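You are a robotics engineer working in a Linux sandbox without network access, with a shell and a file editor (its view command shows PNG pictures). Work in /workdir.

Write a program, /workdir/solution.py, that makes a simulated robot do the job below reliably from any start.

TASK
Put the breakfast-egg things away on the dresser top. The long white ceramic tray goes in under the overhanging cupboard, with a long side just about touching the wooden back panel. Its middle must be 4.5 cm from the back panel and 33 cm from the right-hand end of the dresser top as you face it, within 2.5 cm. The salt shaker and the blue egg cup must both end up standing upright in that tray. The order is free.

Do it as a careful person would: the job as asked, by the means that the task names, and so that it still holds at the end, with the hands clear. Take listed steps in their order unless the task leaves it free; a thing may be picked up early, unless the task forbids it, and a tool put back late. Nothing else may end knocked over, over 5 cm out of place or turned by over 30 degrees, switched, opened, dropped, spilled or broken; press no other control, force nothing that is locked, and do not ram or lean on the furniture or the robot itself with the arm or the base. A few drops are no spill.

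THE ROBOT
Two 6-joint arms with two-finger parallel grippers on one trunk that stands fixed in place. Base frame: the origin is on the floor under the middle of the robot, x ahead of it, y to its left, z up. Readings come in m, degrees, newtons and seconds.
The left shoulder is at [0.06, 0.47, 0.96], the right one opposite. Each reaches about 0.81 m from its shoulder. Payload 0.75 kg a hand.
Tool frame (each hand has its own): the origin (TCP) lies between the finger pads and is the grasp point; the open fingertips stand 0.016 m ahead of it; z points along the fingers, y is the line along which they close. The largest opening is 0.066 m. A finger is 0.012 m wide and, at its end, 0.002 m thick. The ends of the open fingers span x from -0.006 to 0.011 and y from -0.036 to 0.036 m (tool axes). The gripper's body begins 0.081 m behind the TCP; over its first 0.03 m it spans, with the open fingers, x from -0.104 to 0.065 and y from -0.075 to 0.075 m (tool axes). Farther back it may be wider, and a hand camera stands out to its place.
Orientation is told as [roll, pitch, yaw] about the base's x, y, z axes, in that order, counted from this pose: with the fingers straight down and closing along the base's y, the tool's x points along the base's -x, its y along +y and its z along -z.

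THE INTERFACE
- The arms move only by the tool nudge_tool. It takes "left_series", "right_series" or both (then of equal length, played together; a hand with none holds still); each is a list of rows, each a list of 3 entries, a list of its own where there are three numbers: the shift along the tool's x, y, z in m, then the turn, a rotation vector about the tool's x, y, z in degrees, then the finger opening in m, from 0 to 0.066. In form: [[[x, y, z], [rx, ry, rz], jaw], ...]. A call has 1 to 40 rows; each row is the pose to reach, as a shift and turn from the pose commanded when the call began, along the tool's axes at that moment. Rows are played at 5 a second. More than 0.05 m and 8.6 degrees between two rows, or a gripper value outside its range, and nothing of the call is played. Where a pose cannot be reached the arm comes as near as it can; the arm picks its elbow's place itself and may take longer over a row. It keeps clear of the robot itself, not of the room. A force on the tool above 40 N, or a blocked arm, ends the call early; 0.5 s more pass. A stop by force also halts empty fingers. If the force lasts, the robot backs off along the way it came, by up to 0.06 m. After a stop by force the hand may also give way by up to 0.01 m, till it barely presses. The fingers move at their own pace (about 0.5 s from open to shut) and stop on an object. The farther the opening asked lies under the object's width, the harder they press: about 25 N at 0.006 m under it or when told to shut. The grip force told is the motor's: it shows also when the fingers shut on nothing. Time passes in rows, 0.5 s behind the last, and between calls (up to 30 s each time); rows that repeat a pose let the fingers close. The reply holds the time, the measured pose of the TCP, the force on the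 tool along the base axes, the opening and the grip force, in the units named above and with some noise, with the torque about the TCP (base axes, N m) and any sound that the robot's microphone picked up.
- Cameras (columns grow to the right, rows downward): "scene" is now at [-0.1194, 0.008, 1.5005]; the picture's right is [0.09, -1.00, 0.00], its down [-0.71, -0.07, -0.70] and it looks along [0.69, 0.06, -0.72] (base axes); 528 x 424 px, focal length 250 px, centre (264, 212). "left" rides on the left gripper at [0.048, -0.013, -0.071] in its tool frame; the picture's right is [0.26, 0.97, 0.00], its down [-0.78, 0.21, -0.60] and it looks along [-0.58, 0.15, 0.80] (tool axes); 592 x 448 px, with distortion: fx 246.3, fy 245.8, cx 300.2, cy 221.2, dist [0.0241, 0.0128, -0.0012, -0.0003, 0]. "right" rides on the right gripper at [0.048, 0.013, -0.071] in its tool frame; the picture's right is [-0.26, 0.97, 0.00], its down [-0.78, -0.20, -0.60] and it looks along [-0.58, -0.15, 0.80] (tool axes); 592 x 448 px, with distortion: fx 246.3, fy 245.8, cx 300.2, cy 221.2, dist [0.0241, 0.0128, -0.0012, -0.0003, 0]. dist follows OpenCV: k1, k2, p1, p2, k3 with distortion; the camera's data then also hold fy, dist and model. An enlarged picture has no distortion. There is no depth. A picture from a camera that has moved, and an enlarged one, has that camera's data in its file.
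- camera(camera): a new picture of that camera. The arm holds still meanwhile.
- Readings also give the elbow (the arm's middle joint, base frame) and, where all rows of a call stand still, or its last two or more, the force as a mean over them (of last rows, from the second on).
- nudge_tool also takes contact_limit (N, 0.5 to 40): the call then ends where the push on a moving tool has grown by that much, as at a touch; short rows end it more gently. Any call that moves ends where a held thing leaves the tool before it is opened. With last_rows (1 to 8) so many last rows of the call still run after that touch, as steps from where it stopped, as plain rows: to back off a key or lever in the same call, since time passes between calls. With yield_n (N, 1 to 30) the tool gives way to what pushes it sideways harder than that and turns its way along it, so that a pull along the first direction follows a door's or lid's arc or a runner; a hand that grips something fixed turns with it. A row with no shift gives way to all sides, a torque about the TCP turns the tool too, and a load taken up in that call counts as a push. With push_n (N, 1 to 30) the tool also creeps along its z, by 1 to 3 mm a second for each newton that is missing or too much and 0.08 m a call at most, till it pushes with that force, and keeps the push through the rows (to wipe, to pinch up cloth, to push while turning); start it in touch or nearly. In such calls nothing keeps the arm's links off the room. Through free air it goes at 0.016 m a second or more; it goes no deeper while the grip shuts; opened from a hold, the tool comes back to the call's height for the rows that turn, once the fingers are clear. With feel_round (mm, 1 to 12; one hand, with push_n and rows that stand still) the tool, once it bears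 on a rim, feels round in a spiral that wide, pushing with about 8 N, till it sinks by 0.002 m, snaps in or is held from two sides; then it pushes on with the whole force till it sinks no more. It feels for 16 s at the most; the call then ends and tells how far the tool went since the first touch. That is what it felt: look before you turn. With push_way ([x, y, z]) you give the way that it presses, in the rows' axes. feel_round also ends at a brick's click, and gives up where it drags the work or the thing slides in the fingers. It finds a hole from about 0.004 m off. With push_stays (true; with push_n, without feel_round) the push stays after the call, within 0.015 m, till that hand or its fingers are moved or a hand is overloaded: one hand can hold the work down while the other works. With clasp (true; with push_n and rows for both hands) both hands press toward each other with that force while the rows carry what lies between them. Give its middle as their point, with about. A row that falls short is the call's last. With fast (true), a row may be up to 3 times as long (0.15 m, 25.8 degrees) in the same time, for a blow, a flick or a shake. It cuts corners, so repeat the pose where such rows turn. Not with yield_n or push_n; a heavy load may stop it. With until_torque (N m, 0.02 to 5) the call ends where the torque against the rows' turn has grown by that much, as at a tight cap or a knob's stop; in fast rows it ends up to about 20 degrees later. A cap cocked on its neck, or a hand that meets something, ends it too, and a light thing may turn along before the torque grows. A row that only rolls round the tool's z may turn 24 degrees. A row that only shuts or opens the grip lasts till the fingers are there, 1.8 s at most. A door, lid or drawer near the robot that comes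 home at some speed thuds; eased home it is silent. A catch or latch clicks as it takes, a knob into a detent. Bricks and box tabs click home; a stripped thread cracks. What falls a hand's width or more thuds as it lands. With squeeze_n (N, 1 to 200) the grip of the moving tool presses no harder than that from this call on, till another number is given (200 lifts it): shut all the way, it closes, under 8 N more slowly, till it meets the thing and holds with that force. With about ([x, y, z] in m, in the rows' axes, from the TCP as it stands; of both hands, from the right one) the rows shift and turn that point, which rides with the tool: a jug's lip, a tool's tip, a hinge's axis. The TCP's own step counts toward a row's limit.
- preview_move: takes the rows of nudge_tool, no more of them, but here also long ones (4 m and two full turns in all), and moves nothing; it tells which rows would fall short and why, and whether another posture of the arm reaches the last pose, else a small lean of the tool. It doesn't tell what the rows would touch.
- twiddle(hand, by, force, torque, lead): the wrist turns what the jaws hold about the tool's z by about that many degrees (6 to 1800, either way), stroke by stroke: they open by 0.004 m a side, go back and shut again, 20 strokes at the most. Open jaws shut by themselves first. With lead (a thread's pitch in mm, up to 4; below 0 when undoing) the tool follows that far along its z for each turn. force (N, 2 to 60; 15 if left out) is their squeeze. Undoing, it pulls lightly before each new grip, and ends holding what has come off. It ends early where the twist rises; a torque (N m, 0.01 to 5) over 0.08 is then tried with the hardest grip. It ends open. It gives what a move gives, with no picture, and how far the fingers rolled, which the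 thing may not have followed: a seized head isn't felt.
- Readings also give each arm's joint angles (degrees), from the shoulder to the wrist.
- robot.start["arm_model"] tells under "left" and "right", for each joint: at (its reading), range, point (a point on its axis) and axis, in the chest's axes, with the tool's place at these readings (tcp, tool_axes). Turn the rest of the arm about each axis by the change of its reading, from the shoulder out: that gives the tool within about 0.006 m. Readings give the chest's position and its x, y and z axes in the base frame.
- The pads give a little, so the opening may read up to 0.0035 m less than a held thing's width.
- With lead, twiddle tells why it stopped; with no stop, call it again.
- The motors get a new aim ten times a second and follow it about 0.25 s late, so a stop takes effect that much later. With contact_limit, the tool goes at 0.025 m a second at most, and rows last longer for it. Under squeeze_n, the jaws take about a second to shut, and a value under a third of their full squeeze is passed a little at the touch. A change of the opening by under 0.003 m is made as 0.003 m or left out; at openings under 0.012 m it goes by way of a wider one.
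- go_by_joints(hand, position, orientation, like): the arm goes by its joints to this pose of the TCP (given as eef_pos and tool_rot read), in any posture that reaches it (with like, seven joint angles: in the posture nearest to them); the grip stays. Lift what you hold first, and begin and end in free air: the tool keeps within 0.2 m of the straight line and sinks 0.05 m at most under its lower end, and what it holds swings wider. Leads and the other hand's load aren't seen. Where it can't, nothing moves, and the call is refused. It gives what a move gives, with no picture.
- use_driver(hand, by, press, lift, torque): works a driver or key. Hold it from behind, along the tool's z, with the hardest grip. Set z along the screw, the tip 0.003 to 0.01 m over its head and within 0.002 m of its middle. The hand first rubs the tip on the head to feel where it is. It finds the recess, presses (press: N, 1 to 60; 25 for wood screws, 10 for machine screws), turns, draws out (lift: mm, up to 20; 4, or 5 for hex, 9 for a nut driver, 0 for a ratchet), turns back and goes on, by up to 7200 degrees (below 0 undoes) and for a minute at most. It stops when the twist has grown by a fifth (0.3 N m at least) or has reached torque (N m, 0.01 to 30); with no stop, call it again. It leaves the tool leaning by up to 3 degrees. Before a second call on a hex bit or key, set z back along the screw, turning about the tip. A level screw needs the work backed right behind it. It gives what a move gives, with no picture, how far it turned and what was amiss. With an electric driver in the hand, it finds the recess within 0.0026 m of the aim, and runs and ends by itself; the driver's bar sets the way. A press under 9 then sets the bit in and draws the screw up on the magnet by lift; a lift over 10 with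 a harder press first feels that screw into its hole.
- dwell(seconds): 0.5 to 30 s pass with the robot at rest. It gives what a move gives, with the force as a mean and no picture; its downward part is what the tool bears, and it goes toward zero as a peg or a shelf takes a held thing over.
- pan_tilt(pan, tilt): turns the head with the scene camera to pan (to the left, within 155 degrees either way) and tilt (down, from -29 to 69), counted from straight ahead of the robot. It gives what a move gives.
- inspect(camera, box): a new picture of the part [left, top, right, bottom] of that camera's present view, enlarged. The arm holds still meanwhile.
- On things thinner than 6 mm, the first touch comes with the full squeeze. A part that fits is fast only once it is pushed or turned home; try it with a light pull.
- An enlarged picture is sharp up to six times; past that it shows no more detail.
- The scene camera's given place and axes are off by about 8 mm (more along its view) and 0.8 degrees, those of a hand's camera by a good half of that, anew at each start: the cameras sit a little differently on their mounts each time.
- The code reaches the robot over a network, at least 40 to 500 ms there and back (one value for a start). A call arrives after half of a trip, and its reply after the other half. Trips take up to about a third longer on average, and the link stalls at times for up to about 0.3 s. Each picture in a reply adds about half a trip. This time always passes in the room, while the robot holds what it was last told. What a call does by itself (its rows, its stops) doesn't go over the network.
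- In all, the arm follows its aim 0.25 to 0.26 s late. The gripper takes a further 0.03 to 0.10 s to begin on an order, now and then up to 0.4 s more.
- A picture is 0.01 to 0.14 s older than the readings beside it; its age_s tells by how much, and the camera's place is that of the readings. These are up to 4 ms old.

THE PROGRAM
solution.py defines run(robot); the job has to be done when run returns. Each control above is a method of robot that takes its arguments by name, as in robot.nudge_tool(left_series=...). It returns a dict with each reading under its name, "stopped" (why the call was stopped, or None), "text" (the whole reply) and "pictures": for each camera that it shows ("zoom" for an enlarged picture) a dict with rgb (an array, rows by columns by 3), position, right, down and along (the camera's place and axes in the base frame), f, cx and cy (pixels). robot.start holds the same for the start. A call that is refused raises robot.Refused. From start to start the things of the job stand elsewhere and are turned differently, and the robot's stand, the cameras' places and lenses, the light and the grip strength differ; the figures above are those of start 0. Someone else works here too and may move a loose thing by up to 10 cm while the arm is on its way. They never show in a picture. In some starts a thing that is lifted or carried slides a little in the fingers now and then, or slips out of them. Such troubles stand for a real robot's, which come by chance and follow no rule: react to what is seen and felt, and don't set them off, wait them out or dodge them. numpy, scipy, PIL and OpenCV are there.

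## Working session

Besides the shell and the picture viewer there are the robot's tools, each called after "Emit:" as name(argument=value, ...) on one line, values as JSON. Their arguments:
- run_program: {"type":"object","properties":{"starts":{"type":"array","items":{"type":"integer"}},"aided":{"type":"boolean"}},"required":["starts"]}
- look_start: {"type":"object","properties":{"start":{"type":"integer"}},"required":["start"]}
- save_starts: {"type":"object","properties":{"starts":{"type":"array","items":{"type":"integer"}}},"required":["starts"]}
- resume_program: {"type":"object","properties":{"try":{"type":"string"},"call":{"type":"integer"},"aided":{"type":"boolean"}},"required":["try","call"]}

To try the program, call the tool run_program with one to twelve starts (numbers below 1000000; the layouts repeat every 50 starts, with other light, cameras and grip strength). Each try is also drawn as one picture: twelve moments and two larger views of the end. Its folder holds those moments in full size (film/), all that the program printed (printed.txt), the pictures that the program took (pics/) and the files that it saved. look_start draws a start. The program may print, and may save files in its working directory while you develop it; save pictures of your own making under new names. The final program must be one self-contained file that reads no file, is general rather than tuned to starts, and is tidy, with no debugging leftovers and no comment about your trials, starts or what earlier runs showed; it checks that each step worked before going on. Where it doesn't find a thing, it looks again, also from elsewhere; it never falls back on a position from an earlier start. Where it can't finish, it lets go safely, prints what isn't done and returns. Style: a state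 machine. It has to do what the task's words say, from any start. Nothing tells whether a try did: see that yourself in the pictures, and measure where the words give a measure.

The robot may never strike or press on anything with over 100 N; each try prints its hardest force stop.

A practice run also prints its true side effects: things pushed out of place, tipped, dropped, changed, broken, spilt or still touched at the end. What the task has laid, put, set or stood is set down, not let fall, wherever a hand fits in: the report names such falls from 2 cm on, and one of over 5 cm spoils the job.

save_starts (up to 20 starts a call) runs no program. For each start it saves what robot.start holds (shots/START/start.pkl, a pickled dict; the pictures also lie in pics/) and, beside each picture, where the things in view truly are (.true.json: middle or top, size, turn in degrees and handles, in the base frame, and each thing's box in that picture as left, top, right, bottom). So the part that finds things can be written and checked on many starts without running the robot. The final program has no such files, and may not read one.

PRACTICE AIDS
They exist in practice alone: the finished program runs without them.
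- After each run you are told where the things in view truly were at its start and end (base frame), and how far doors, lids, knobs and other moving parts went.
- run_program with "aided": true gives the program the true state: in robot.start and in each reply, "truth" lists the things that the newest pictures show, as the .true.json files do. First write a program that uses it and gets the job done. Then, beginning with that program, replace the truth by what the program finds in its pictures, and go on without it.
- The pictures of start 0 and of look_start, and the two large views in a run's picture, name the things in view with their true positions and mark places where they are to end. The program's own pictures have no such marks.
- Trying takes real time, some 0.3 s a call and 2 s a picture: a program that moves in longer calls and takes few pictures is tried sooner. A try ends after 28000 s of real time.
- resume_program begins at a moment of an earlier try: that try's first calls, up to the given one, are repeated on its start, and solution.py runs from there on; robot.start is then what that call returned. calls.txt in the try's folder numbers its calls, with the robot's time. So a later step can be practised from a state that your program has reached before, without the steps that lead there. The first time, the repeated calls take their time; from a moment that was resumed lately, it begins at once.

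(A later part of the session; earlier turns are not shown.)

```bash
cd /workdir; ls -R runs/002_start0; cat runs/002_start0/calls.txt; cut -c1-700 runs/002_start0/printed.txt
```

```text
runs/002_start0:
calls.txt
film
film.png
pics
printed.txt
solution.py

runs/002_start0/film:
00_0s.png
01_0s.png
02_0s.png
03_5s.png
04_5s.png
05_5s.png
06_5s.png
07_5s.png
08_5s.png
09_7s.png
10_7s.png
11_7s.png

runs/002_start0/pics:
000_left.json
000_left.png
000_right.json
000_right.png
000_scene.json
000_scene.png
003_scene.json
003_scene.png
004_zoom.json
004_zoom.png
005_zoom.json
005_zoom.png
006_zoom.json
006_zoom.png
007_zoom.json
007_zoom.png
008_zoom.json
008_zoom.png
1 3.4 s nudge_tool
2 4.6 s pan_tilt
3 4.7 s camera
4 4.8 s inspect
5 4.9 s inspect
6 5.0 s inspect
7 5.1 s inspect
8 5.3 s inspect
9 5.4 s preview_move
10 7.0 s dwell
dict_keys(['stopped', 'text', 'time_s', 'left_eef_pos', 'left_tool_rot', 'left_force', 'left_ft_torque', 'left_finger_gap', 'left_grasp_force', 'left_joint angles', 'left_elbow', 'right_eef_pos', 'right_tool_rot', 'right_force', 'right_ft_torque', 'right_finger_gap', 'right_grasp_force', 'right_joint angles', 'right_elbow', 'chest position', 'chest axes', 'head pan, tilt', 'truth', 'pictures', 'arm_model'])
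[{'name': 'boiled potato dish', 'centre': [0.36, 0.152, 0.902], 'size': [0.085, 0.2, 0.025], 'yaw': 0.0, 'tilt': 0, 'foot_top_z': [0.89, 0.915]}, {'name': 'dresser top', 'top': [0.536, 0.4, 0.89], 'size': [1.1, 0.36], 'yaw': -90.0}, {'name': 'salt shaker', 'centre': [0.424, -0.052, 0.934], 'size': [0.042, 0.042, 0.088], 'yaw': -78.0, 'tilt': 0, 'foot_top_z': [0.89, 0.978]}, {'name': 'egg cup', 'centre': [0.532, -0.067, 0.916], 'size': [0.046, 0.046, 0.052], 'yaw': 41.0, 'tilt': 0, 'foot_top_z': [0.89, 0.942]}, {'name': 'wine glass', 'centre': [0.601, 0.242, 1.334], 'size': [0.062, 0.062, 0.137], 'yaw': -104.0, 'tilt': 0, 'foot_top_z': [1.266, 1.403]}, {'name': 'tea caddy lid', 'centre': [0.6
[[-9.99975631e-01  6.09222158e-05 -6.98099447e-03]
 [ 0.00000000e+00  9.99961923e-01  8.72653550e-03]
 [ 6.98126030e-03  8.72632284e-03 -9.99937555e-01]] [[-1.0, 0.0008, 0.007], [0.0009, 1.0, 0.0079], [-0.007, 0.0079, -0.9999]]
time_s: 3.4
left_eef_pos: [0.2797, 0.5509, 1.1151]
left_tool_rot: [-0.9, 0.4, -0.2]
left_force: [-3.4, -2.5, -10.4]
left_ft_torque: [0.23, -0.32, 0.04]
left_finger_gap: 0.0659
left_grasp_force: 0.1
left_joint angles: [-20.8, -22.2, 0.0, 101.7, 0.7, 101.3, -20.9]
left_elbow: [0.006, 0.4492, 1.2601]
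right_eef_pos: [0.2819, -0.4497, 1.1159]
right_tool_rot: [0.8, 0.4, 0.2]
right_force: [13.1, 1.8, 6.6]
right_ft_torque: [-0.01, -0.42, -0.05]
right_finger_gap: 0.0659
right_grasp_force: 0.0
right_joint angles: [4.5, -24.5, 0.0, 103.3, 0.8, 101.5, 4.4]
right_elbow: [-0.0102, -0.475, 1.2579]
left joints allow a turn about the tool's z of: [150.0, -190.0]
right joints allow a turn about the tool's z of: [170.0, -180.0]
chest position: [0.0001, 0.0, 0.9599]
chest axes: [[1.0, 0.0, 0.0], [0.0, 1.0, 0.0], [0.0, 0.0, 1.0]]
head pan, tilt: [5.2, 45.8]
dict_keys(['stopped', 'text', 'time_s', 'left_eef_pos', 'left_tool_rot', 'left_force', 'left_ft_torque', 'left_finger_gap', 'left_grasp_force', 'left_joint angles', 'left_elbow', 'right_eef_pos', 'right_tool_rot', 'right_force', 'right_ft_torque', 'right_finger_gap', 'right_grasp_force', 'right_joint angles', 'right_elbow', "left joints allow a turn about the tool's z of", "right joints allow a turn about the tool's z of", 'chest position', 'chest axes', 'head pan, tilt', 'truth', 'pictures']) dict_keys([])
time_s: 4.6
left_eef_pos: [0.2798, 0.551, 1.1155]
left_tool_rot: [-0.9, 0.4, -0.2]
left_force: [-3.2, -2.4, -9.0]
left_ft_torque: [0.24, -0.3, 0.04]
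left_finger_gap: 0.0659
left_grasp_force: 0.2
left_joint angles: [-20.9, -22.2, 0.0, 101.6, 0.7, 101.3, -20.9]
left_elbow: [0.006, 0.4492, 1.2601]
right_eef_pos: [0.2817, -0.4507, 1.1162]
right_tool_rot: [0.8, 0.4, 0.1]
right_force: [11.2, 1.5, 6.0]
right_ft_torque: [-0.06, -0.4, -0.03]
right_finger_gap: 0.0659
right_grasp_force: 0.0
right_joint angles: [4.2, -24.6, 0.0, 103.4, 0.9, 101.6, 4.3]
right_elbow: [-0.0102, -0.475, 1.2579]
chest position: [0.0001, 0.0, 0.9599]
chest axes: [[1.0, 0.0, 0.0], [0.0, 1.0, 0.0], [0.0, 0.0, 1.0]]
head pan, tilt: [0.1, 34.9] dict_keys([])
taken
2.00 times; it has an f, cx and cy of its own
{'position': array([-1.103e-01,  1.000e-04,  1.518e+00]), 'right': array([ 0.0011, -1.    ,  0.    ]), 'down': array([-5.728e-01, -6.000e-04, -8.197e-01]), 'along': array([ 0.8197,  0.0009, -0.5728]), 'f': 500.4, 'cx': 264.0, 'cy': 212.0, 'age_s': 0.051, 'rgb': (424, 528, 3)}
3.00 times; it has an f, cx and cy of its own
{'position': array([-1.103e-01,  1.000e-04,  1.518e+00]), 'right': array([ 0.0011, -1.    ,  0.    ]), 'down': array([-5.728e-01, -6.000e-04, -8.197e-01]), 'along': array([ 0.8197,  0.0009, -0.5728]), 'f': 750.6, 'cx': 252.0, 'cy': 98.0, 'age_s': 0.038, 'rgb': (424, 528, 3)}
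6.00 times; it has an f, cx and cy of its own
{'position': array([-1.103e-01,  1.000e-04,  1.518e+00]), 'right': array([ 0.0011, -1.    ,  0.    ]), 'down': array([-5.728e-01, -6.000e-04, -8.197e-01]), 'along': array([ 0.8197,  0.0009, -0.5728]), 'f': 1501.2, 'cx': 384.0, 'cy': -46.0, 'age_s': 0.047, 'rgb': (424, 528, 3)}
6.00 times; it has an f, cx and cy of its own
{'position': array([-1.103e-01,  1.000e-04,  1.518e+00]), 'right': array([ 0.0011, -1.    ,  0.    ]), 'down': array([-5.728e-01, -6.000e-04, -8.197e-01]), 'along': array([ 0.8197,  0.0009, -0.5728]), 'f': 1501.2, 'cx': -36.0, 'cy': 74.0, 'age_s': 0.024, 'rgb': (424, 528, 3)}
3.52 times; it has an f, cx and cy of its own
{'position': array([-1.103e-01,  1.000e-04,  1.518e+00]), 'right': array([ 0.0011, -1.    ,  0.    ]), 'down': array([-5.728e-01, -6.000e-04, -8.197e-01]), 'along': array([ 0.8197,  0.0009, -0.5728]), 'f': 880.7, 'cx': 49.3, 'cy': 289.4, 'age_s': 0.03, 'rgb': (424, 528, 3)}
{'stopped': None, 'text': 'left hand would fall short: row 1 (row 1: the arm is stretched; short by 0.162 m and 0.0 degrees; no clear posture reaches the last pose from here)', 'left hand would fall short': 'row 1 (row 1: the arm is stretched; short by 0.162 m and 0.0 degrees; no clear posture reaches the last pose from here)', 'truth': [{'name': 'boiled potato dish', 'centre': [0.36, 0.152, 0.902], 'size': [0.085, 0.2, 0.025], 'yaw': 0.0, 'tilt': 0, 'foot_top_z': [0.89, 0.915]}, {'name': 'dresser top', 'top': [0.536, 0.4, 0.89], 'size': [1.1, 0.36], 'yaw': -90.0}, {'name': 'salt shaker', 'centre': [0.424, -0.052, 0.934], 'size': [0.042, 0.042, 0.088], 'yaw': -78.0, 'tilt': 0, 'foot_top_z': 
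time_s: 7.0
left_eef_pos: [0.28, 0.551, 1.1162]
left_tool_rot: [-0.9, 0.3, -0.1]
left_force: [-1.7, -0.8, -6.5]
left_mean force: [-1.79, -1.97, -7.38]
left_ft_torque: [0.18, -0.28, 0.06]
left_finger_gap: 0.0659
left_grasp_force: 0.1
left_joint angles: [-20.9, -22.2, 0.0, 101.5, 0.7, 101.3, -20.9]
left_elbow: [0.006, 0.4492, 1.2601]
right_eef_pos: [0.2813, -0.4507, 1.116]
right_tool_rot: [0.8, 0.5, 0.1]
right_force: [9.6, 1.2, 4.3]
right_mean force: [9.91, 1.37, 4.67]
right_ft_torque: [-0.04, -0.35, -0.02]
right_finger_gap: 0.0659
right_grasp_force: 0.1
right_joint angles: [4.2, -24.6, 0.0, 103.5, 0.9, 101.6, 4.3]
right_elbow: [-0.0109, -0.4749, 1.2578]
chest position: [0.0001, 0.0, 0.9599]
chest axes: [[1.0, 0.0, 0.0], [0.0, 1.0, 0.0], [0.0, 0.0, 1.0]]
head pan, tilt: [0.1, 34.9]
```

View /workdir/runs/002_start0/film.png

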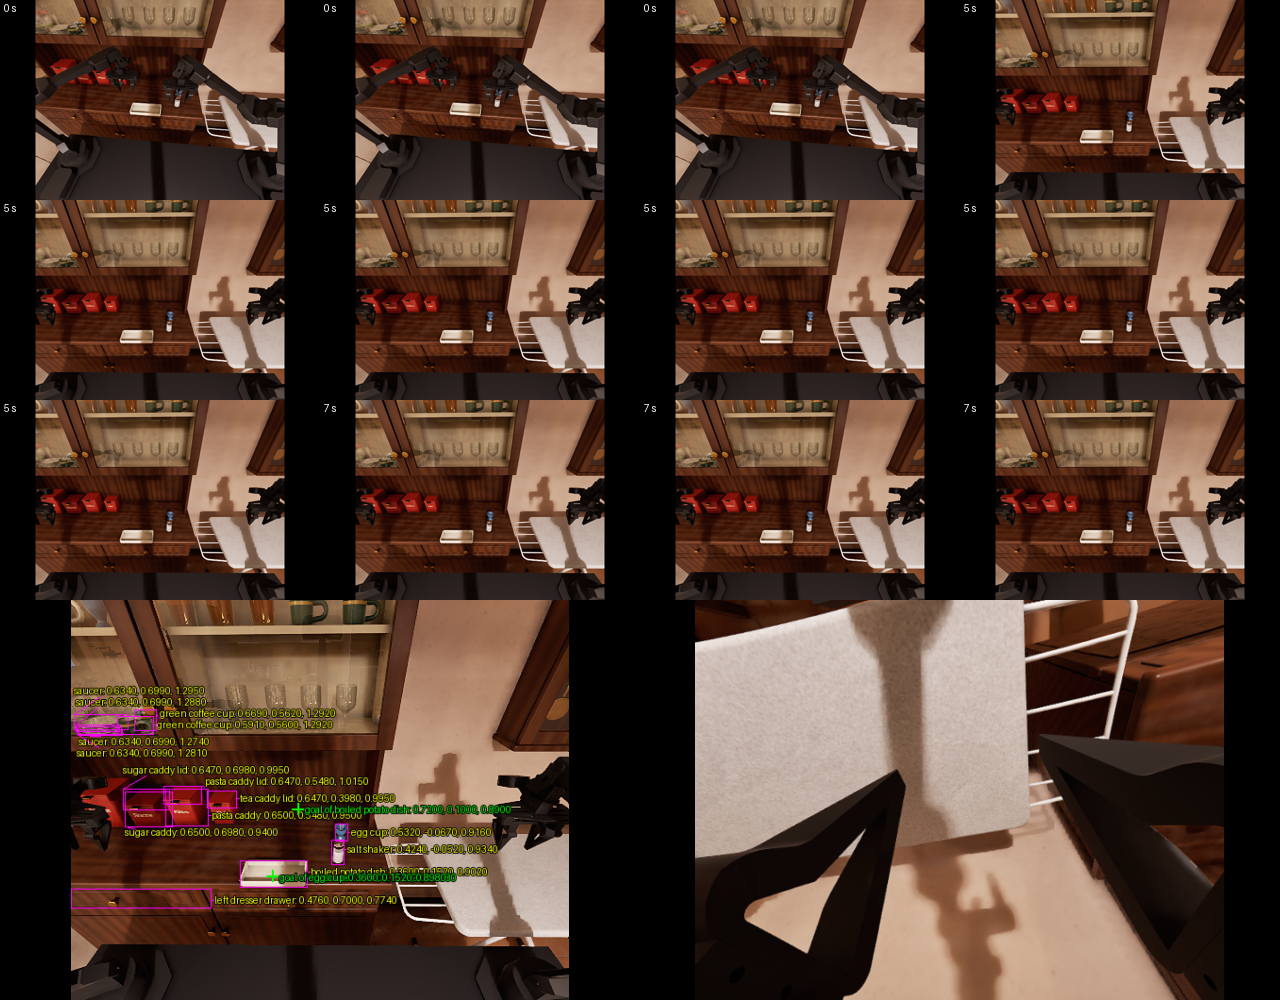

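```bash
cd /workdir; cat > mont.py <<'E'
import sys,numpy as np
from PIL import Image,ImageDraw
def mont(files,out,cols=3,scale=1.0,label=True):
    ims=[Image.open(f).convert('RGB') if isinstance(f,str) else Image.fromarray(f) for f in files]
    w=int(max(i.width for i in ims)*scale);h=int(max(i.height for i in ims)*scale)
    rows=(len(ims)+cols-1)//cols
    M=Image.new('RGB',(w*min(cols,len(ims)),h*rows))
    for k,i in enumerate(ims):
        i=i.resize((int(i.width*scale),int(i.height*scale)),Image.LANCZOS)
        if label and isinstance(files[k],str): ImageDraw.Draw(i).text((3,3),'/'.join(files[k].split('/')[-3:]),fill=(0,255,0))
        M.paste(i,((k%cols)*w,(k//cols)*h))
    M.save(out)
if __name__=='__main__':
    mont(sys.argv[4:],sys.argv[1],int(sys.argv[2]),float(sys.argv[3]))
E
python3 mont.py m.png 3 1 runs/002_start0/pics/00[3-8]*.png
```

```text
(no output)
```

View /workdir/m.png

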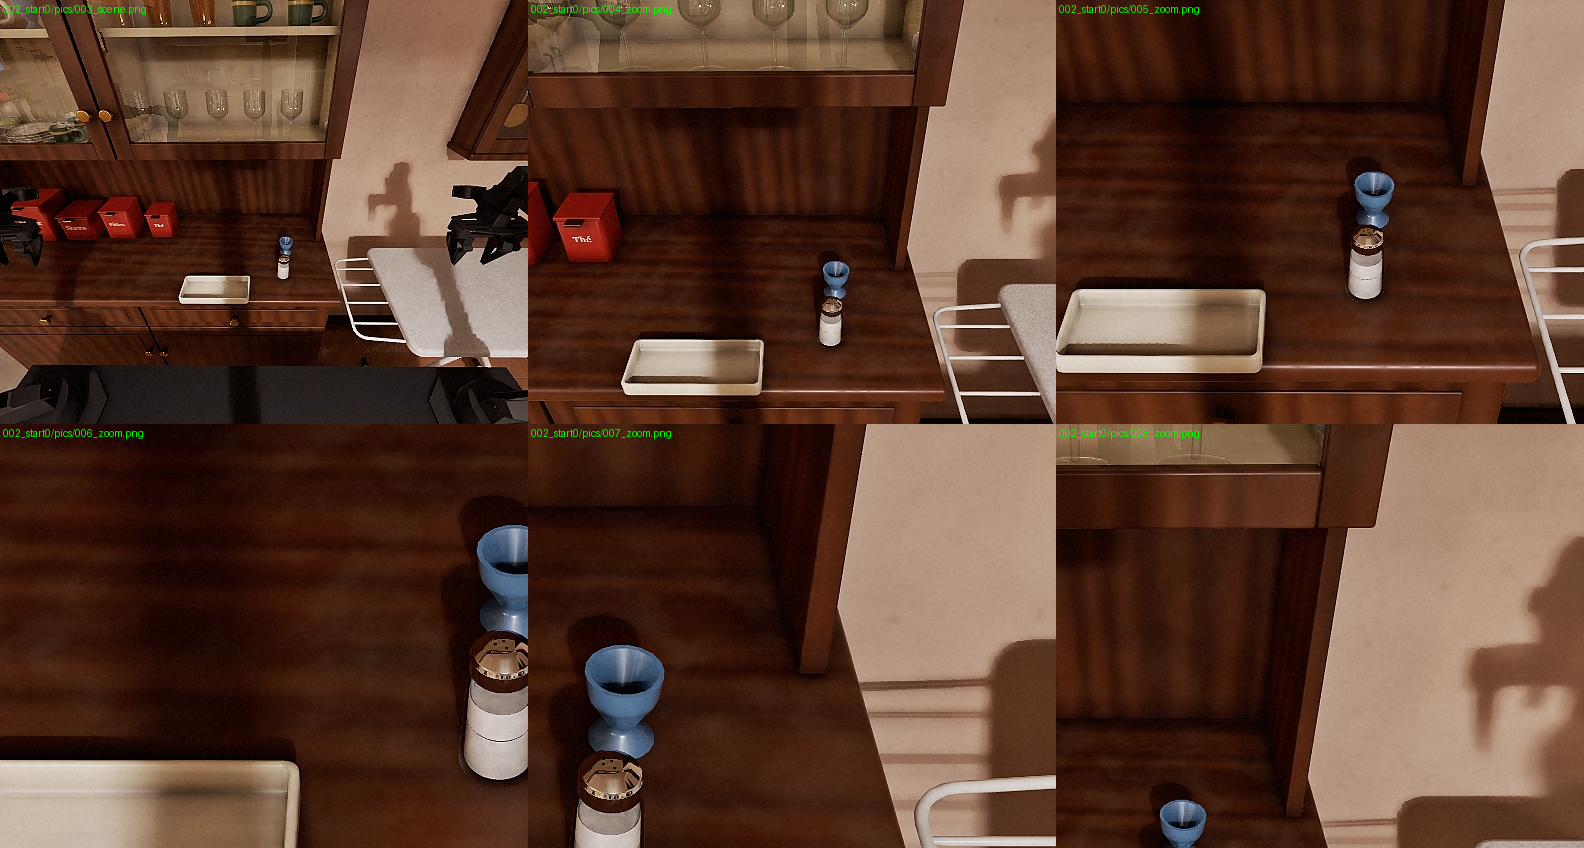

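```bash
cd /workdir; cat > geo0.py <<'E'
import json,numpy as np
def cam(f):
    d=json.load(open(f)); return {k:(np.array(v) if isinstance(v,list) else v) for k,v in d.items()}
def ray(c,u,v): return c['along']+c['right']*(u-c['cx'])/c['f']+c['down']*(v-c['cy'])/c['f']
def hit(c,u,v,ax,val):
    d=ray(c,u,v); return (c['position']+d*(val-c['position'][ax])/d[ax]).round(4)
P='runs/002_start0/pics/'
c=cam(P+'004_zoom.json')
for n,(u,v,z) in dict(trayBL=(637-528,340,.915),trayBR=(764-528,340,.915),trayFL=(621-528,387,.915),trayFR=(763-528,387,.915),back=(800-528,215,.89),front=(850-528,393,.89),corner=(944-528,395,.89),rightback=(907-528,250,.89),side=(900-528,270,.89),cup=(836-528,270,.942),salt=(832-528,303,.978)).items(): print(n,hit(c,u,v,2,z))
for x in (0.48,0.5,0.52,0.54): print('cupboard lower edge',hit(c,800-528,107,0,x),hit(c,945-528,106,0,x))
c=cam(P+'003_scene.json')
print('knob',hit(c,106,116,0,0.5),hit(c,83,116,0,0.5))
E
python3 geo0.py; python3 - <<'E'
import json
for s in range(20):
  for c in ['scene','left','right']:
    for t in json.load(open(f'/workdir/shots/{s}/pics/000_{c}.true.json'))['things']:
        if 'door' in t['name'] or not any(k in t['name'] for k in('glass','caddy','dish','shaker','egg cup','drawer','top','saucer','coffee')): print(s,t)
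E
```

```text
trayBL [0.4082 0.2394 0.915 ]
trayBR [0.4084 0.0438 0.915 ]
trayFL [0.324  0.2403 0.915 ]
trayFR [0.3242 0.0412 0.915 ]
back [ 0.777  -0.0163  0.89  ]
front [ 0.3323 -0.0831  0.89  ]
corner [ 0.3291 -0.218   0.89  ]
rightback [ 0.6575 -0.2263  0.89  ]
side [ 0.5983 -0.2021  0.89  ]
cup [ 0.5395 -0.075   0.942 ]
salt [ 0.425  -0.0591  0.978 ]
cupboard lower edge [ 0.48   -0.0093  1.2663] [ 0.48   -0.191   1.2677]
cupboard lower edge [ 0.5    -0.0096  1.2578] [ 0.5    -0.1975  1.2592]
cupboard lower edge [ 0.52   -0.0099  1.2492] [ 0.52   -0.2039  1.2507]
cupboard lower edge [ 0.54   -0.0103  1.2407] [ 0.54   -0.2104  1.2423]
knob [0.5    0.3718 1.3663] [0.5    0.4258 1.3662]
```

```bash
cd /workdir; python3 -c "
import pickle,numpy as np
from mont import mont
mont([pickle.load(open(f'shots/{s}/start.pkl','rb'))['pictures'][c]['rgb'] for s,c in [(1,'right'),(4,'right'),(6,'right'),(9,'right'),(11,'right'),(18,'right'),(6,'left'),(9,'left'),(12,'left')]],'m.png',3,0.9)
"
```

```text
(no output)
```

View /workdir/m.png

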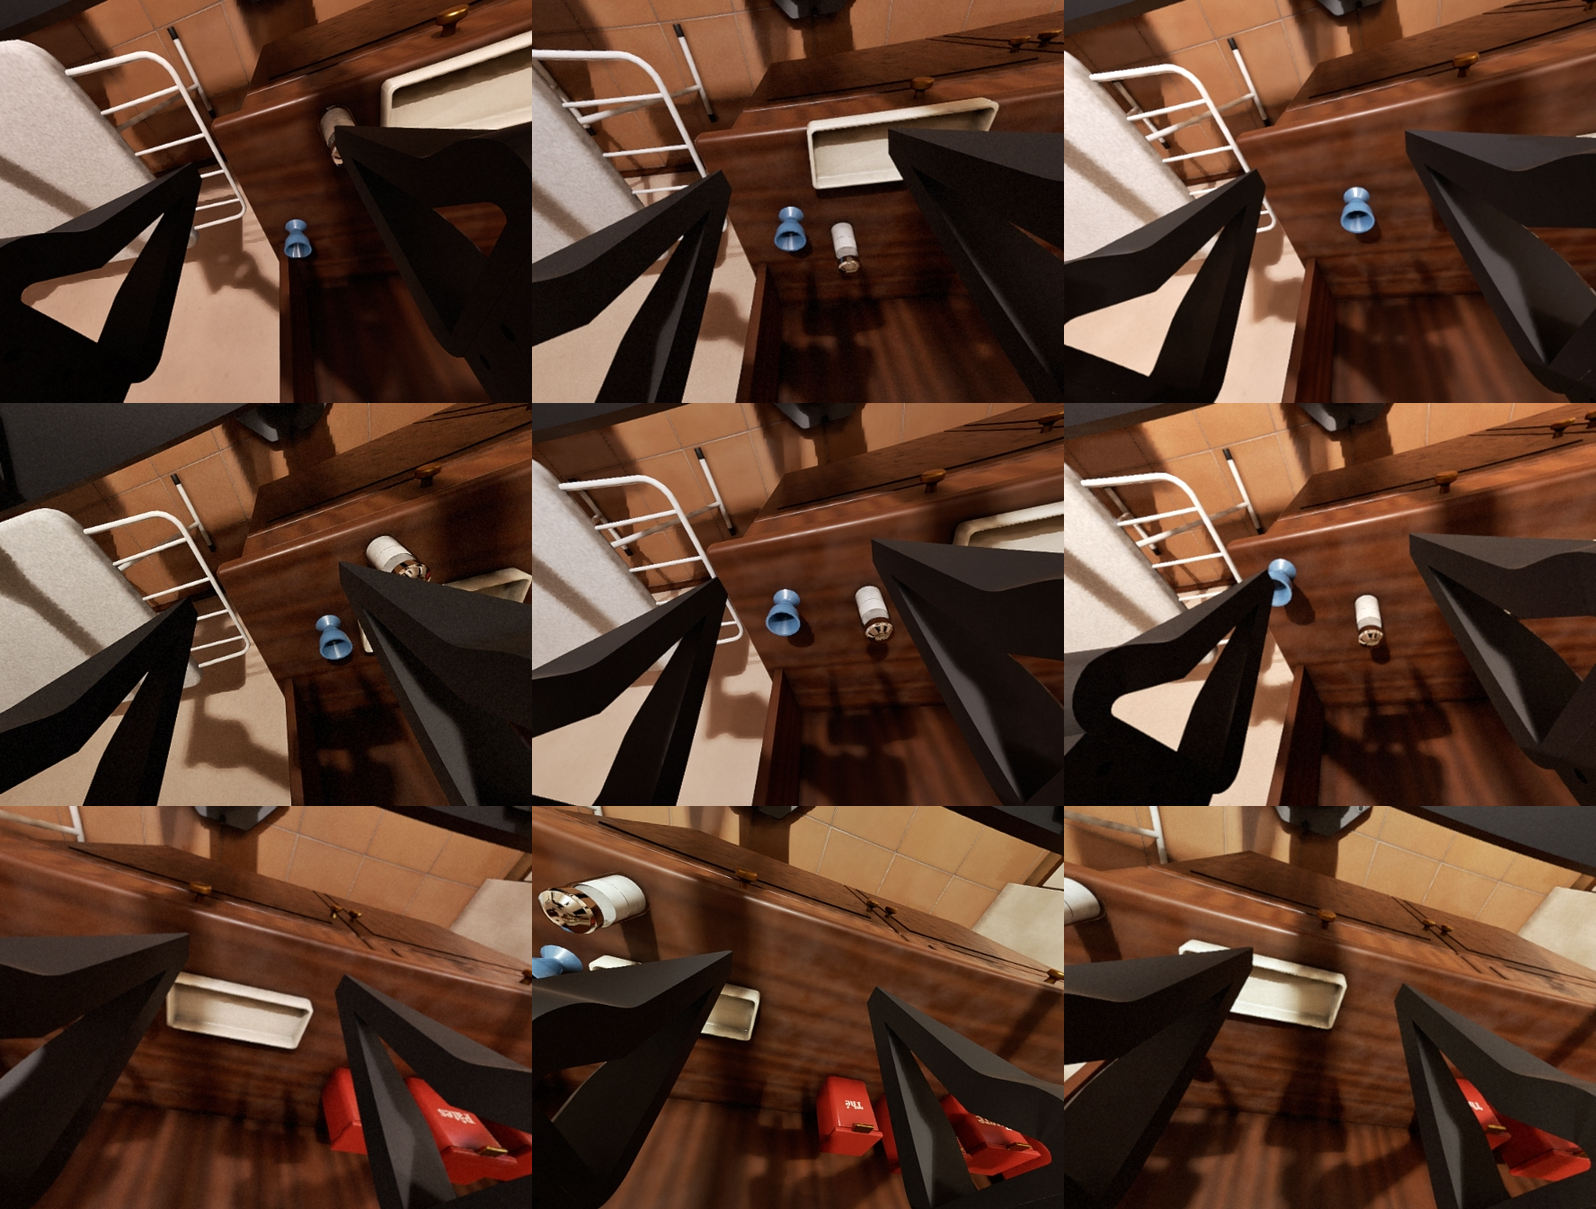

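```bash
mkdir -p /workdir/dev; cd /workdir; cat > dev/base0.py <<'E'
import numpy as np, pickle
from scipy.spatial.transform import Rotation as Rot
R0=np.diag([-1.,1.,-1.])
SH={'left':np.array([0.06,0.47,0.96]),'right':np.array([0.06,-0.47,0.96])}
def orient(az,pitch,roll=0):
    """fingers point along azimuth az, pitch below horizontal"""
    return Rot.from_euler('z',az,degrees=True).as_matrix()@Rot.from_euler('y',pitch-90,degrees=True).as_matrix()@R0@Rot.from_euler('z',roll,degrees=True).as_matrix()
def radial(h,p):
    d=np.array(p)[:2]-SH[h][:2]; return np.degrees(np.arctan2(d[1],d[0]))
class X:
    def __init__(s,robot):
        s.robot=robot; s.r=robot.start; s.jaw={'left':0.066,'right':0.066}; s.log=[]; s.n=0
    def pose(s,h):
        r=s.r
        return np.array(r[h+'_eef_pos']), Rot.from_euler('xyz',r[h+'_tool_rot'],degrees=True).as_matrix()@R0
    def rows(s,h,p1,R1,step=0.03,rstep=6):
        p0,Rm=s.pose(h)
        dp=Rm.T@(np.array(p1)-p0); rv=Rot.from_matrix(Rm.T@R1).as_rotvec(degrees=True)
        n=int(max(np.linalg.norm(dp)/step,np.linalg.norm(rv)/rstep))+1
        return [[list(dp*k/n),list(rv*k/n),s.jaw[h]] for k in range(1,n+1)]
    def go(s,h,p,R,fix=1,step=0.03,**kw):
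        for k in range(1+fix):
            rows=s.rows(h,p,R,step); rows+=[rows[-1]]
            s.r=s.robot.nudge_tool(**{h+'_series':rows},**kw)
            q,Q=s.pose(h)
            print(h,'go',np.round(p,3),'err mm',np.round((q-p)*1000,1),'deg',Rot.from_matrix(Q@R.T).as_rotvec(degrees=True).round(1),'F',s.r[h+'_force'],s.r['stopped'],'t',s.r['time_s'])
            if s.r['stopped']: break
    def grip(s,h,j,n=4,**kw):
        s.jaw[h]=j
        s.r=s.robot.nudge_tool(**{h+'_series':[[[0,0,0],[0,0,0],j]]*n},**kw)
        print(h,'grip',j,s.r[h+'_finger_gap'],s.r[h+'_grasp_force'])
    def pic(s,cam,tag,box=None):
        r=s.robot.camera(camera=cam) if box is None else s.robot.inspect(camera=cam,box=box)
        pic=r['pictures'][cam if box is None else 'zoom']
        if s.n==0: print(r.keys())
        s.log.append(dict(cam=cam,tag=tag,pic=pic,r={k:v for k,v in s.r.items() if k not in('pictures','arm_model')},r2={k:v for k,v in r.items() if k!='pictures'})); s.n+=1
        return pic
    def truth(s,name):
        for r in (s.r,s.robot.start):
            for t in r.get('truth',[]):
                if t['name']==name: return np.array(t['centre'])
    def save(s): pickle.dump(s.log,open('log.pkl','wb'))
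E
cat > dev/ex1.py <<'E'
def run(robot):
    x=X(robot)
    T=x.truth('boiled potato dish'); S=x.truth('salt shaker'); C=x.truth('egg cup')
    x.go('left',[0.28,0.55,1.10],orient(0,90),0); x.go('right',[0.28,-0.45,1.10],orient(0,90),0)
    x.r=robot.pan_tilt(pan=0,tilt=35)
    x.pic('scene','full'); x.pic('scene','z2',[132,106,396,318])
    for j in (0.066,0.045,0.025,0.0):
        x.grip('right',j); x.pic('right','finger')
    x.grip('right',0.066)
    for O,zz,nm in ((S,0.95,'salt'),(C,0.93,'cup')):
        az=radial('right',O)
        for pitch,d in ((60,0.12),(60,0.07),(50,0.07)):
            R=orient(az,pitch)
            x.go('right',np.array([O[0],O[1],zz])-R[:,2]*d+[0,0,0.0 if nm=='salt' else 0.02],R)
            x.pic('right',nm)
        x.pic('scene','arm',[220,130,440,306])
        x.go('right',np.array([O[0]-0.08,O[1]-0.06,1.08]),R,0)
    x.go('right',[0.28,-0.45,1.10],orient(0,90),0)
    for p,az,pitch in (([-0.05,0.1,0.15],-20,70),([-0.04,0.1,0.08],0,60),([-0.03,0.1,0.05],0,50),([-0.12,0.0,0.06],0,45),([-0.1,0.05,0.1],-40,55)):
        x.go('left',T+p,orient(az,pitch)); x.pic('left','tray')
        x.pic('scene','arm',[80,130,300,306])
    x.go('left',[0.35,0.3,1.08],orient(0,50),0)
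    for p,az,pitch in (([0.55,0.15,1.03],0,45),([0.66,0.1,1.0],0,40),([0.66,0.1,1.0],-30,45)):
        x.go('left',p,orient(az,pitch)); x.pic('left','far'); x.pic('scene','arm',[130,110,350,286])
    x.save()
E
cat dev/base0.py dev/ex1.py > solution.py
```

```text
(no output)
```

Emit:
run_program(starts=[6], aided=true)

```text
start 6: the program ran to its end; ended at 88 s after 69 calls; force stops 1, the hardest at 40 N; side effects: none; picture: runs/003_start6/film.png
truly, at the start (base frame, m): boiled potato dish middle [0.453, 0.193, 0.902], turned 0.0 degrees; dresser top top [0.536, 0.4, 0.89], turned -90.0 degrees; salt shaker middle [0.403, 0.039, 0.934], turned -46.0 degrees; egg cup middle [0.453, -0.075, 0.916], turned 53.0 degrees; right dresser drawer middle [0.476, 0.1, 0.774], slid to 0.0 (shut 0.0, open 0.272); tea caddy lid middle [0.58, 0.43, 0.995], turned to -0.0 degrees (shut 0.0, open 100.0); wine glass middle [0.601, 0.242, 1.334], turned -104.0 degrees; wine glass middle [0.601, 0.133, 1.334], turned -103.0 degrees; wine glass middle [0.602, -0.068, 1.334], turned -81.0 degrees; wine glass middle [0.598, 0.032, 1.334], turned -77.0 degrees; tea caddy middle [0.583, 0.43, 0.94], turned -90.0 degrees; wine glass middle [0.598, 0.34, 1.334], turned -95.0 degrees
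truly, at the end (base frame, m): boiled potato dish middle [0.453, 0.193, 0.902], turned 0.0 degrees; salt shaker middle [0.403, 0.039, 0.934], turned -46.0 degrees; egg cup middle [0.453, -0.075, 0.916], turned 53.0 degrees; right dresser drawer middle [0.476, 0.1, 0.774], slid to 0.0 (shut 0.0, open 0.272); tea caddy lid middle [0.58, 0.43, 0.995], turned to -0.0 degrees (shut 0.0, open 100.0); tea caddy middle [0.583, 0.43, 0.94], turned -90.0 degrees; wine glass middle [0.601, 0.133, 1.334], turned -103.0 degrees; wine glass middle [0.598, 0.032, 1.334], turned -77.0 degrees; wine glass middle [0.601, 0.242, 1.334], turned -104.0 degrees; wine glass middle [0.602, -0.068, 1.334], turned -81.0 degrees; wine glass middle [0.598, 0.34, 1.334], turned -95.0 degrees
truly, parts that move: right dresser drawer slides from 0 (shut) to 272 (open) mm: 0 at the start, 0 to 0 on the way, 0 at the end; tea caddy lid turns from 0 (shut) to 100 (open) degrees: -0 at the start, -0 to -0 on the way, -0 at the end; pasta caddy lid turns from 0 (shut) to 100 (open) degrees: -0 at the start, -0 to -0 on the way, -0 at the end; sugar caddy lid turns from 0 (shut) to 100 (open) degrees: -0 at the start, -0 to -0 on the way, -0 at the end; left dresser drawer slides from 0 (shut) to 272 (open) mm: 0 at the start, 0 to 0 on the way, 0 at the end
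10.2, -10.8, -7.4] None t 38.7
right go [ 0.428 -0.1    1.011] err mm [ 0.3 -0.2 -0.6] deg [-0.4  0.5  0.1] F [-10.8, -8.9, -2.3] None t 40.6
right go [ 0.428 -0.1    1.011] err mm [2.4 0.8 0.6] deg [ 0.  -0.3  0.1] F [2.3, 0.3, 4.4] None t 41.8
right go [ 0.421 -0.107  1.004] err mm [  1.8   1.5 -13.9] deg [-1.1  1.2 -0.2] F [13.0, 11.6, -0.7] None t 43.8
right go [ 0.421 -0.107  1.004] err mm [-0.3  0.7 -0. ] deg [ 0.1 -0.1  0.2] F [10.1, 11.3, -0.3] None t 45.0
right go [ 0.373 -0.135  1.08 ] err mm [-0.3 -1.1  1.4] deg [ 0.4 -0.5  0.1] F [10.2, 9.1, 0.2] None t 47.8
right go [ 0.28 -0.45  1.1 ] err mm [-3.   0.3 -1.1] deg [ 1.2  0.2 -0. ] F [2.7, 1.4, -4.1] None t 51.0
left go [0.403 0.293 1.052] err mm [-3.2  3.4 -3.2] deg [ 0.6  0.4 -0.2] F [-12.1, 8.0, -6.4] None t 54.1
left go [0.403 0.293 1.052] err mm [ 1.2 -0.3  0.7] deg [ 0.2 -0.3 -0.1] F [-12.1, 7.3, -6.9] None t 55.3
left go [0.413 0.293 0.982] err mm [ 2.6 -4.1  6.6] deg [-0.7 -0.7  0.2] F [1.1, -0.7, 6.9] None t 58.2
left go [0.413 0.293 0.982] err mm [-0.4 -0.4 -0.4] deg [-0.1  0.  -0.2] F [0.4, -3.6, 7.3] None t 59.5
left go [0.423 0.293 0.952] err mm [0.9 1.8 2.3] deg [ 0.1 -0.2  0.5] F [1.3, -1.1, 7.9] None t 61.9
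left go [0.423 0.293 0.952] err mm [ 0.2 -1.5 -1.4] deg [-0.1  0.1 -0.1] F [0.3, -2.3, 5.1] None t 63.2
left go [0.333 0.193 0.962] err mm [-3.3  4.1 -5.7] deg [ 0.6  0.6 -0.1] F [-4.0, 12.8, -0.3] None t 66.3
left go [0.333 0.193 0.962] err mm [ 0.6 -1.4 -0.1] deg [-0.1 -0.2 -0.2] F [-4.1, 9.6, 0.7] None t 67.6
left go [0.353 0.243 1.002] err mm [ -0.5  -0.8 -10.5] deg [ 1.2  1.2 -0.1] F [-0.6, -1.2, -9.8] None t 71.0
left go [0.353 0.243 1.002] err mm [-0.7 -0.6  0.9] deg [-0.2  0.   0.1] F [4.1, -5.4, -3.6] None t 72.3
left go [0.35 0.3  1.08] err mm [ 0.3  0.3 -0.5] deg [ 0.1 -0.2 -0. ] F [3.0, 0.7, -9.2] None t 75.7
left go [0.55 0.15 1.03] err mm [-1.3  0.7 14.4] deg [-0.8 -0.6 -0.2] F [-16.0, 13.8, -7.0] None t 78.6
left go [0.55 0.15 1.03] err mm [ 2.1 -0.3  2.2] deg [-0.4 -0.3  0.2] F [-8.7, 9.1, -1.3] None t 79.8
left go [0.66 0.1  1.  ] err mm [ 0.2 -0.5 -2.8] deg [ 0.3  0.4 -0.2] F [-10.8, 8.7, -1.0] None t 82.8
left go [0.66 0.1  1.  ] err mm [ 1.2  0.2 -7.7] deg [0.2 0.5 0.2] F [6.5, -5.4, 2.6] None t 84.3
left go [0.66 0.1  1.  ] err mm [  0.8  -0.4 -23.1] deg [ 1.3 -0.   7.1] F [-12.1, 9.5, -4.7] stopped in row 7 (left hand): the force on the tool passed its limit at 40 N (the readings are from after the stop); the commanded pose is now the measured one t 87.3
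```

```bash
cd /workdir; head -24 runs/003_start6/printed.txt; ls runs/003_start6 runs/003_start6/pics | head -30; python3 mont.py m.png 3 0.9 $(ls runs/003_start6/pics/*right.png | tail -n +2 | head -12)
```

```text
left go [0.28 0.55 1.1 ] err mm [-2.9 -1.  -2.8] deg [-0.8  0.4  0.1] F [-8.3, -4.3, -7.7] None t 3.3
right go [ 0.28 -0.45  1.1 ] err mm [ 1.6 -0.4 -1.7] deg [ 1.   0.5 -0. ] F [11.1, 2.9, 5.1] None t 7.1
dict_keys(['stopped', 'text', 'taken', 'truth', 'pictures'])
right grip 0.066 0.066 0.0
right grip 0.045 0.045 0.1
right grip 0.025 0.025 0.1
right grip 0.0 0.0 25.8
right grip 0.066 0.066 0.1
right go [ 0.369 -0.011  1.054] err mm [ 1.8 -3.7 -1.6] deg [-1.  -0.4 -0.2] F [-10.1, -15.0, -5.1] None t 24.9
right go [ 0.369 -0.011  1.054] err mm [0.6 0.1 0.1] deg [-0.1 -0.3  0. ] F [-4.9, -9.4, -1.9] None t 26.1
right go [0.383 0.01  1.011] err mm [-2.9  1.7  2.9] deg [ 0.2 -0.   0.1] F [-2.8, -4.7, 0.8] None t 28.1
right go [0.383 0.01  1.011] err mm [-1.5  2.6  1.2] deg [ 0.4 -0.1  0.2] F [-7.2, -8.7, -1.6] None t 29.3
right go [0.378 0.002 1.004] err mm [  0.3   0.9 -20. ] deg [-1.8  1.1  0. ] F [11.1, 17.1, 1.5] None t 31.3
right go [0.378 0.002 1.004] err mm [ 0.6 -1.  -0.9] deg [-0.1  0.2  0.1] F [5.7, 10.6, -4.9] None t 32.5
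right go [ 0.323 -0.021  1.08 ] err mm [ 1.3 -1.4  3.2] deg [ 0.5 -0.5 -0.5] F [9.4, 15.0, 2.9] None t 35.4
right go [ 0.411 -0.118  1.054] err mm [-4.3 -2.4 11.8] deg [ 1.3 -0.7  0.5] F [-9.3, -8.8, -6.0] None t 37.5
right go [ 0.411 -0.118  1.054] err mm [ 0.4 -1.4  0.8] deg [ 0.3 -0.  -0.4] F [-10.2, -10.8, -7.4] None t 38.7
right go [ 0.428 -0.1    1.011] err mm [ 0.3 -0.2 -0.6] deg [-0.4  0.5  0.1] F [-10.8, -8.9, -2.3] None t 40.6
right go [ 0.428 -0.1    1.011] err mm [2.4 0.8 0.6] deg [ 0.  -0.3  0.1] F [2.3, 0.3, 4.4] None t 41.8
right go [ 0.421 -0.107  1.004] err mm [  1.8   1.5 -13.9] deg [-1.1  1.2 -0.2] F [13.0, 11.6, -0.7] None t 43.8
right go [ 0.421 -0.107  1.004] err mm [-0.3  0.7 -0. ] deg [ 0.1 -0.1  0.2] F [10.1, 11.3, -0.3] None t 45.0
right go [ 0.373 -0.135  1.08 ] err mm [-0.3 -1.1  1.4] deg [ 0.4 -0.5  0.1] F [10.2, 9.1, 0.2] None t 47.8
right go [ 0.28 -0.45  1.1 ] err mm [-3.   0.3 -1.1] deg [ 1.2  0.2 -0. ] F [2.7, 1.4, -4.1] None t 51.0
left go [0.403 0.293 1.052] err mm [-3.2  3.4 -3.2] deg [ 0.6  0.4 -0.2] F [-12.1, 8.0, -6.4] None t 54.1
runs/003_start6:
calls.txt
film
film.png
log.pkl
pics
printed.txt
solution.py

runs/003_start6/pics:
000_left.json
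000_left.png
000_right.json
000_right.png
000_scene.json
000_scene.png
005_scene.json
005_scene.png
006_zoom.json
006_zoom.png
008_right.json
008_right.png
010_right.json
010_right.png
013_right.json
013_right.png
015_right.json
015_right.png
020_right.json
020_right.png
```

View /workdir/m.png

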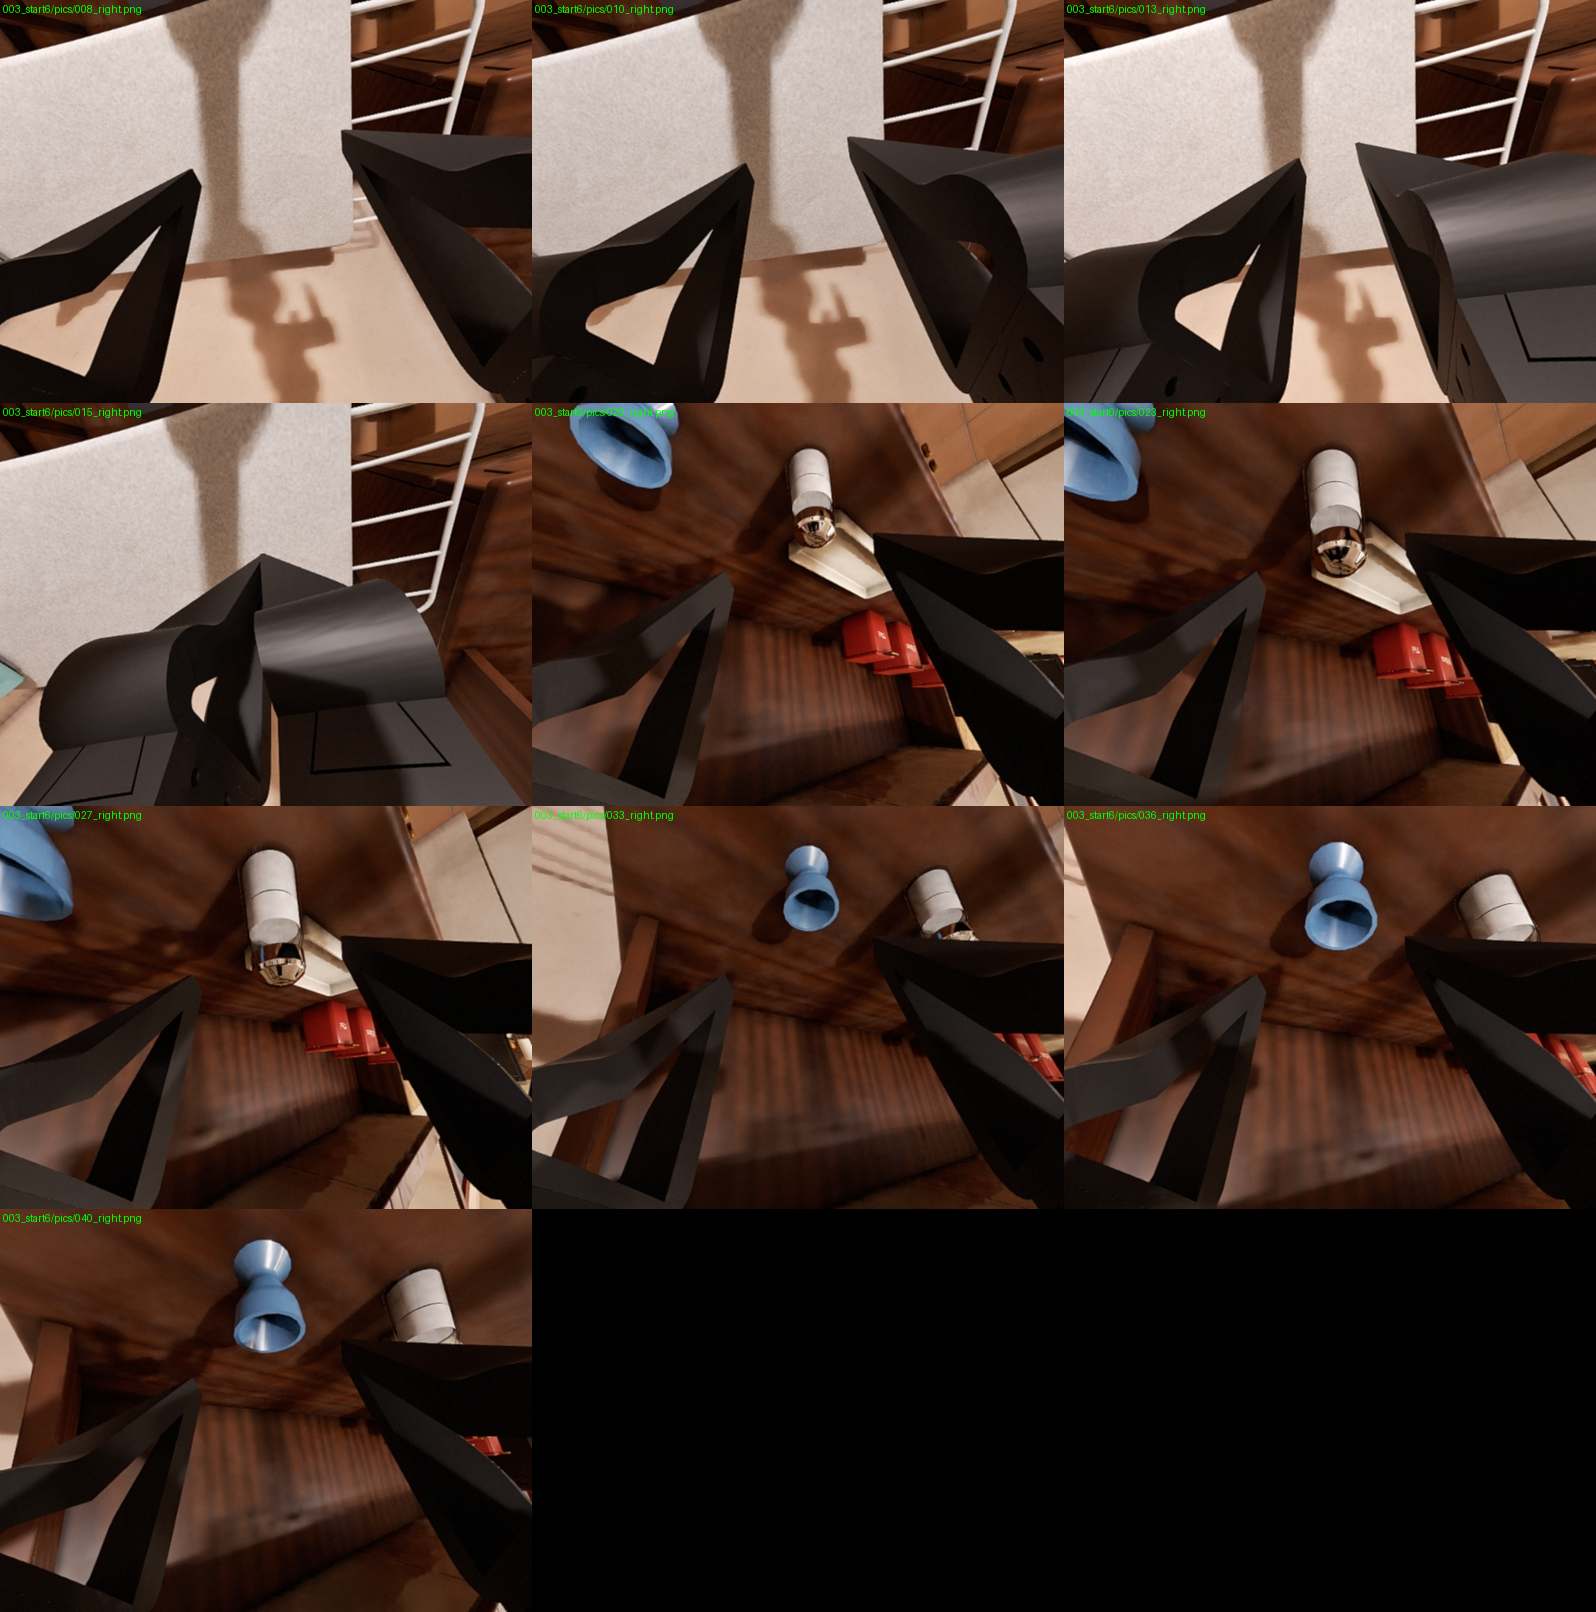

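```bash
cd /workdir; python3 mont.py m.png 3 0.9 $(ls runs/003_start6/pics/*left.png | tail -n +2 | head -12);  python3 mont.py m2.png 3 1 $(ls runs/003_start6/pics/*zoom.png | tail -n 9)
```

```text
(no output)
```

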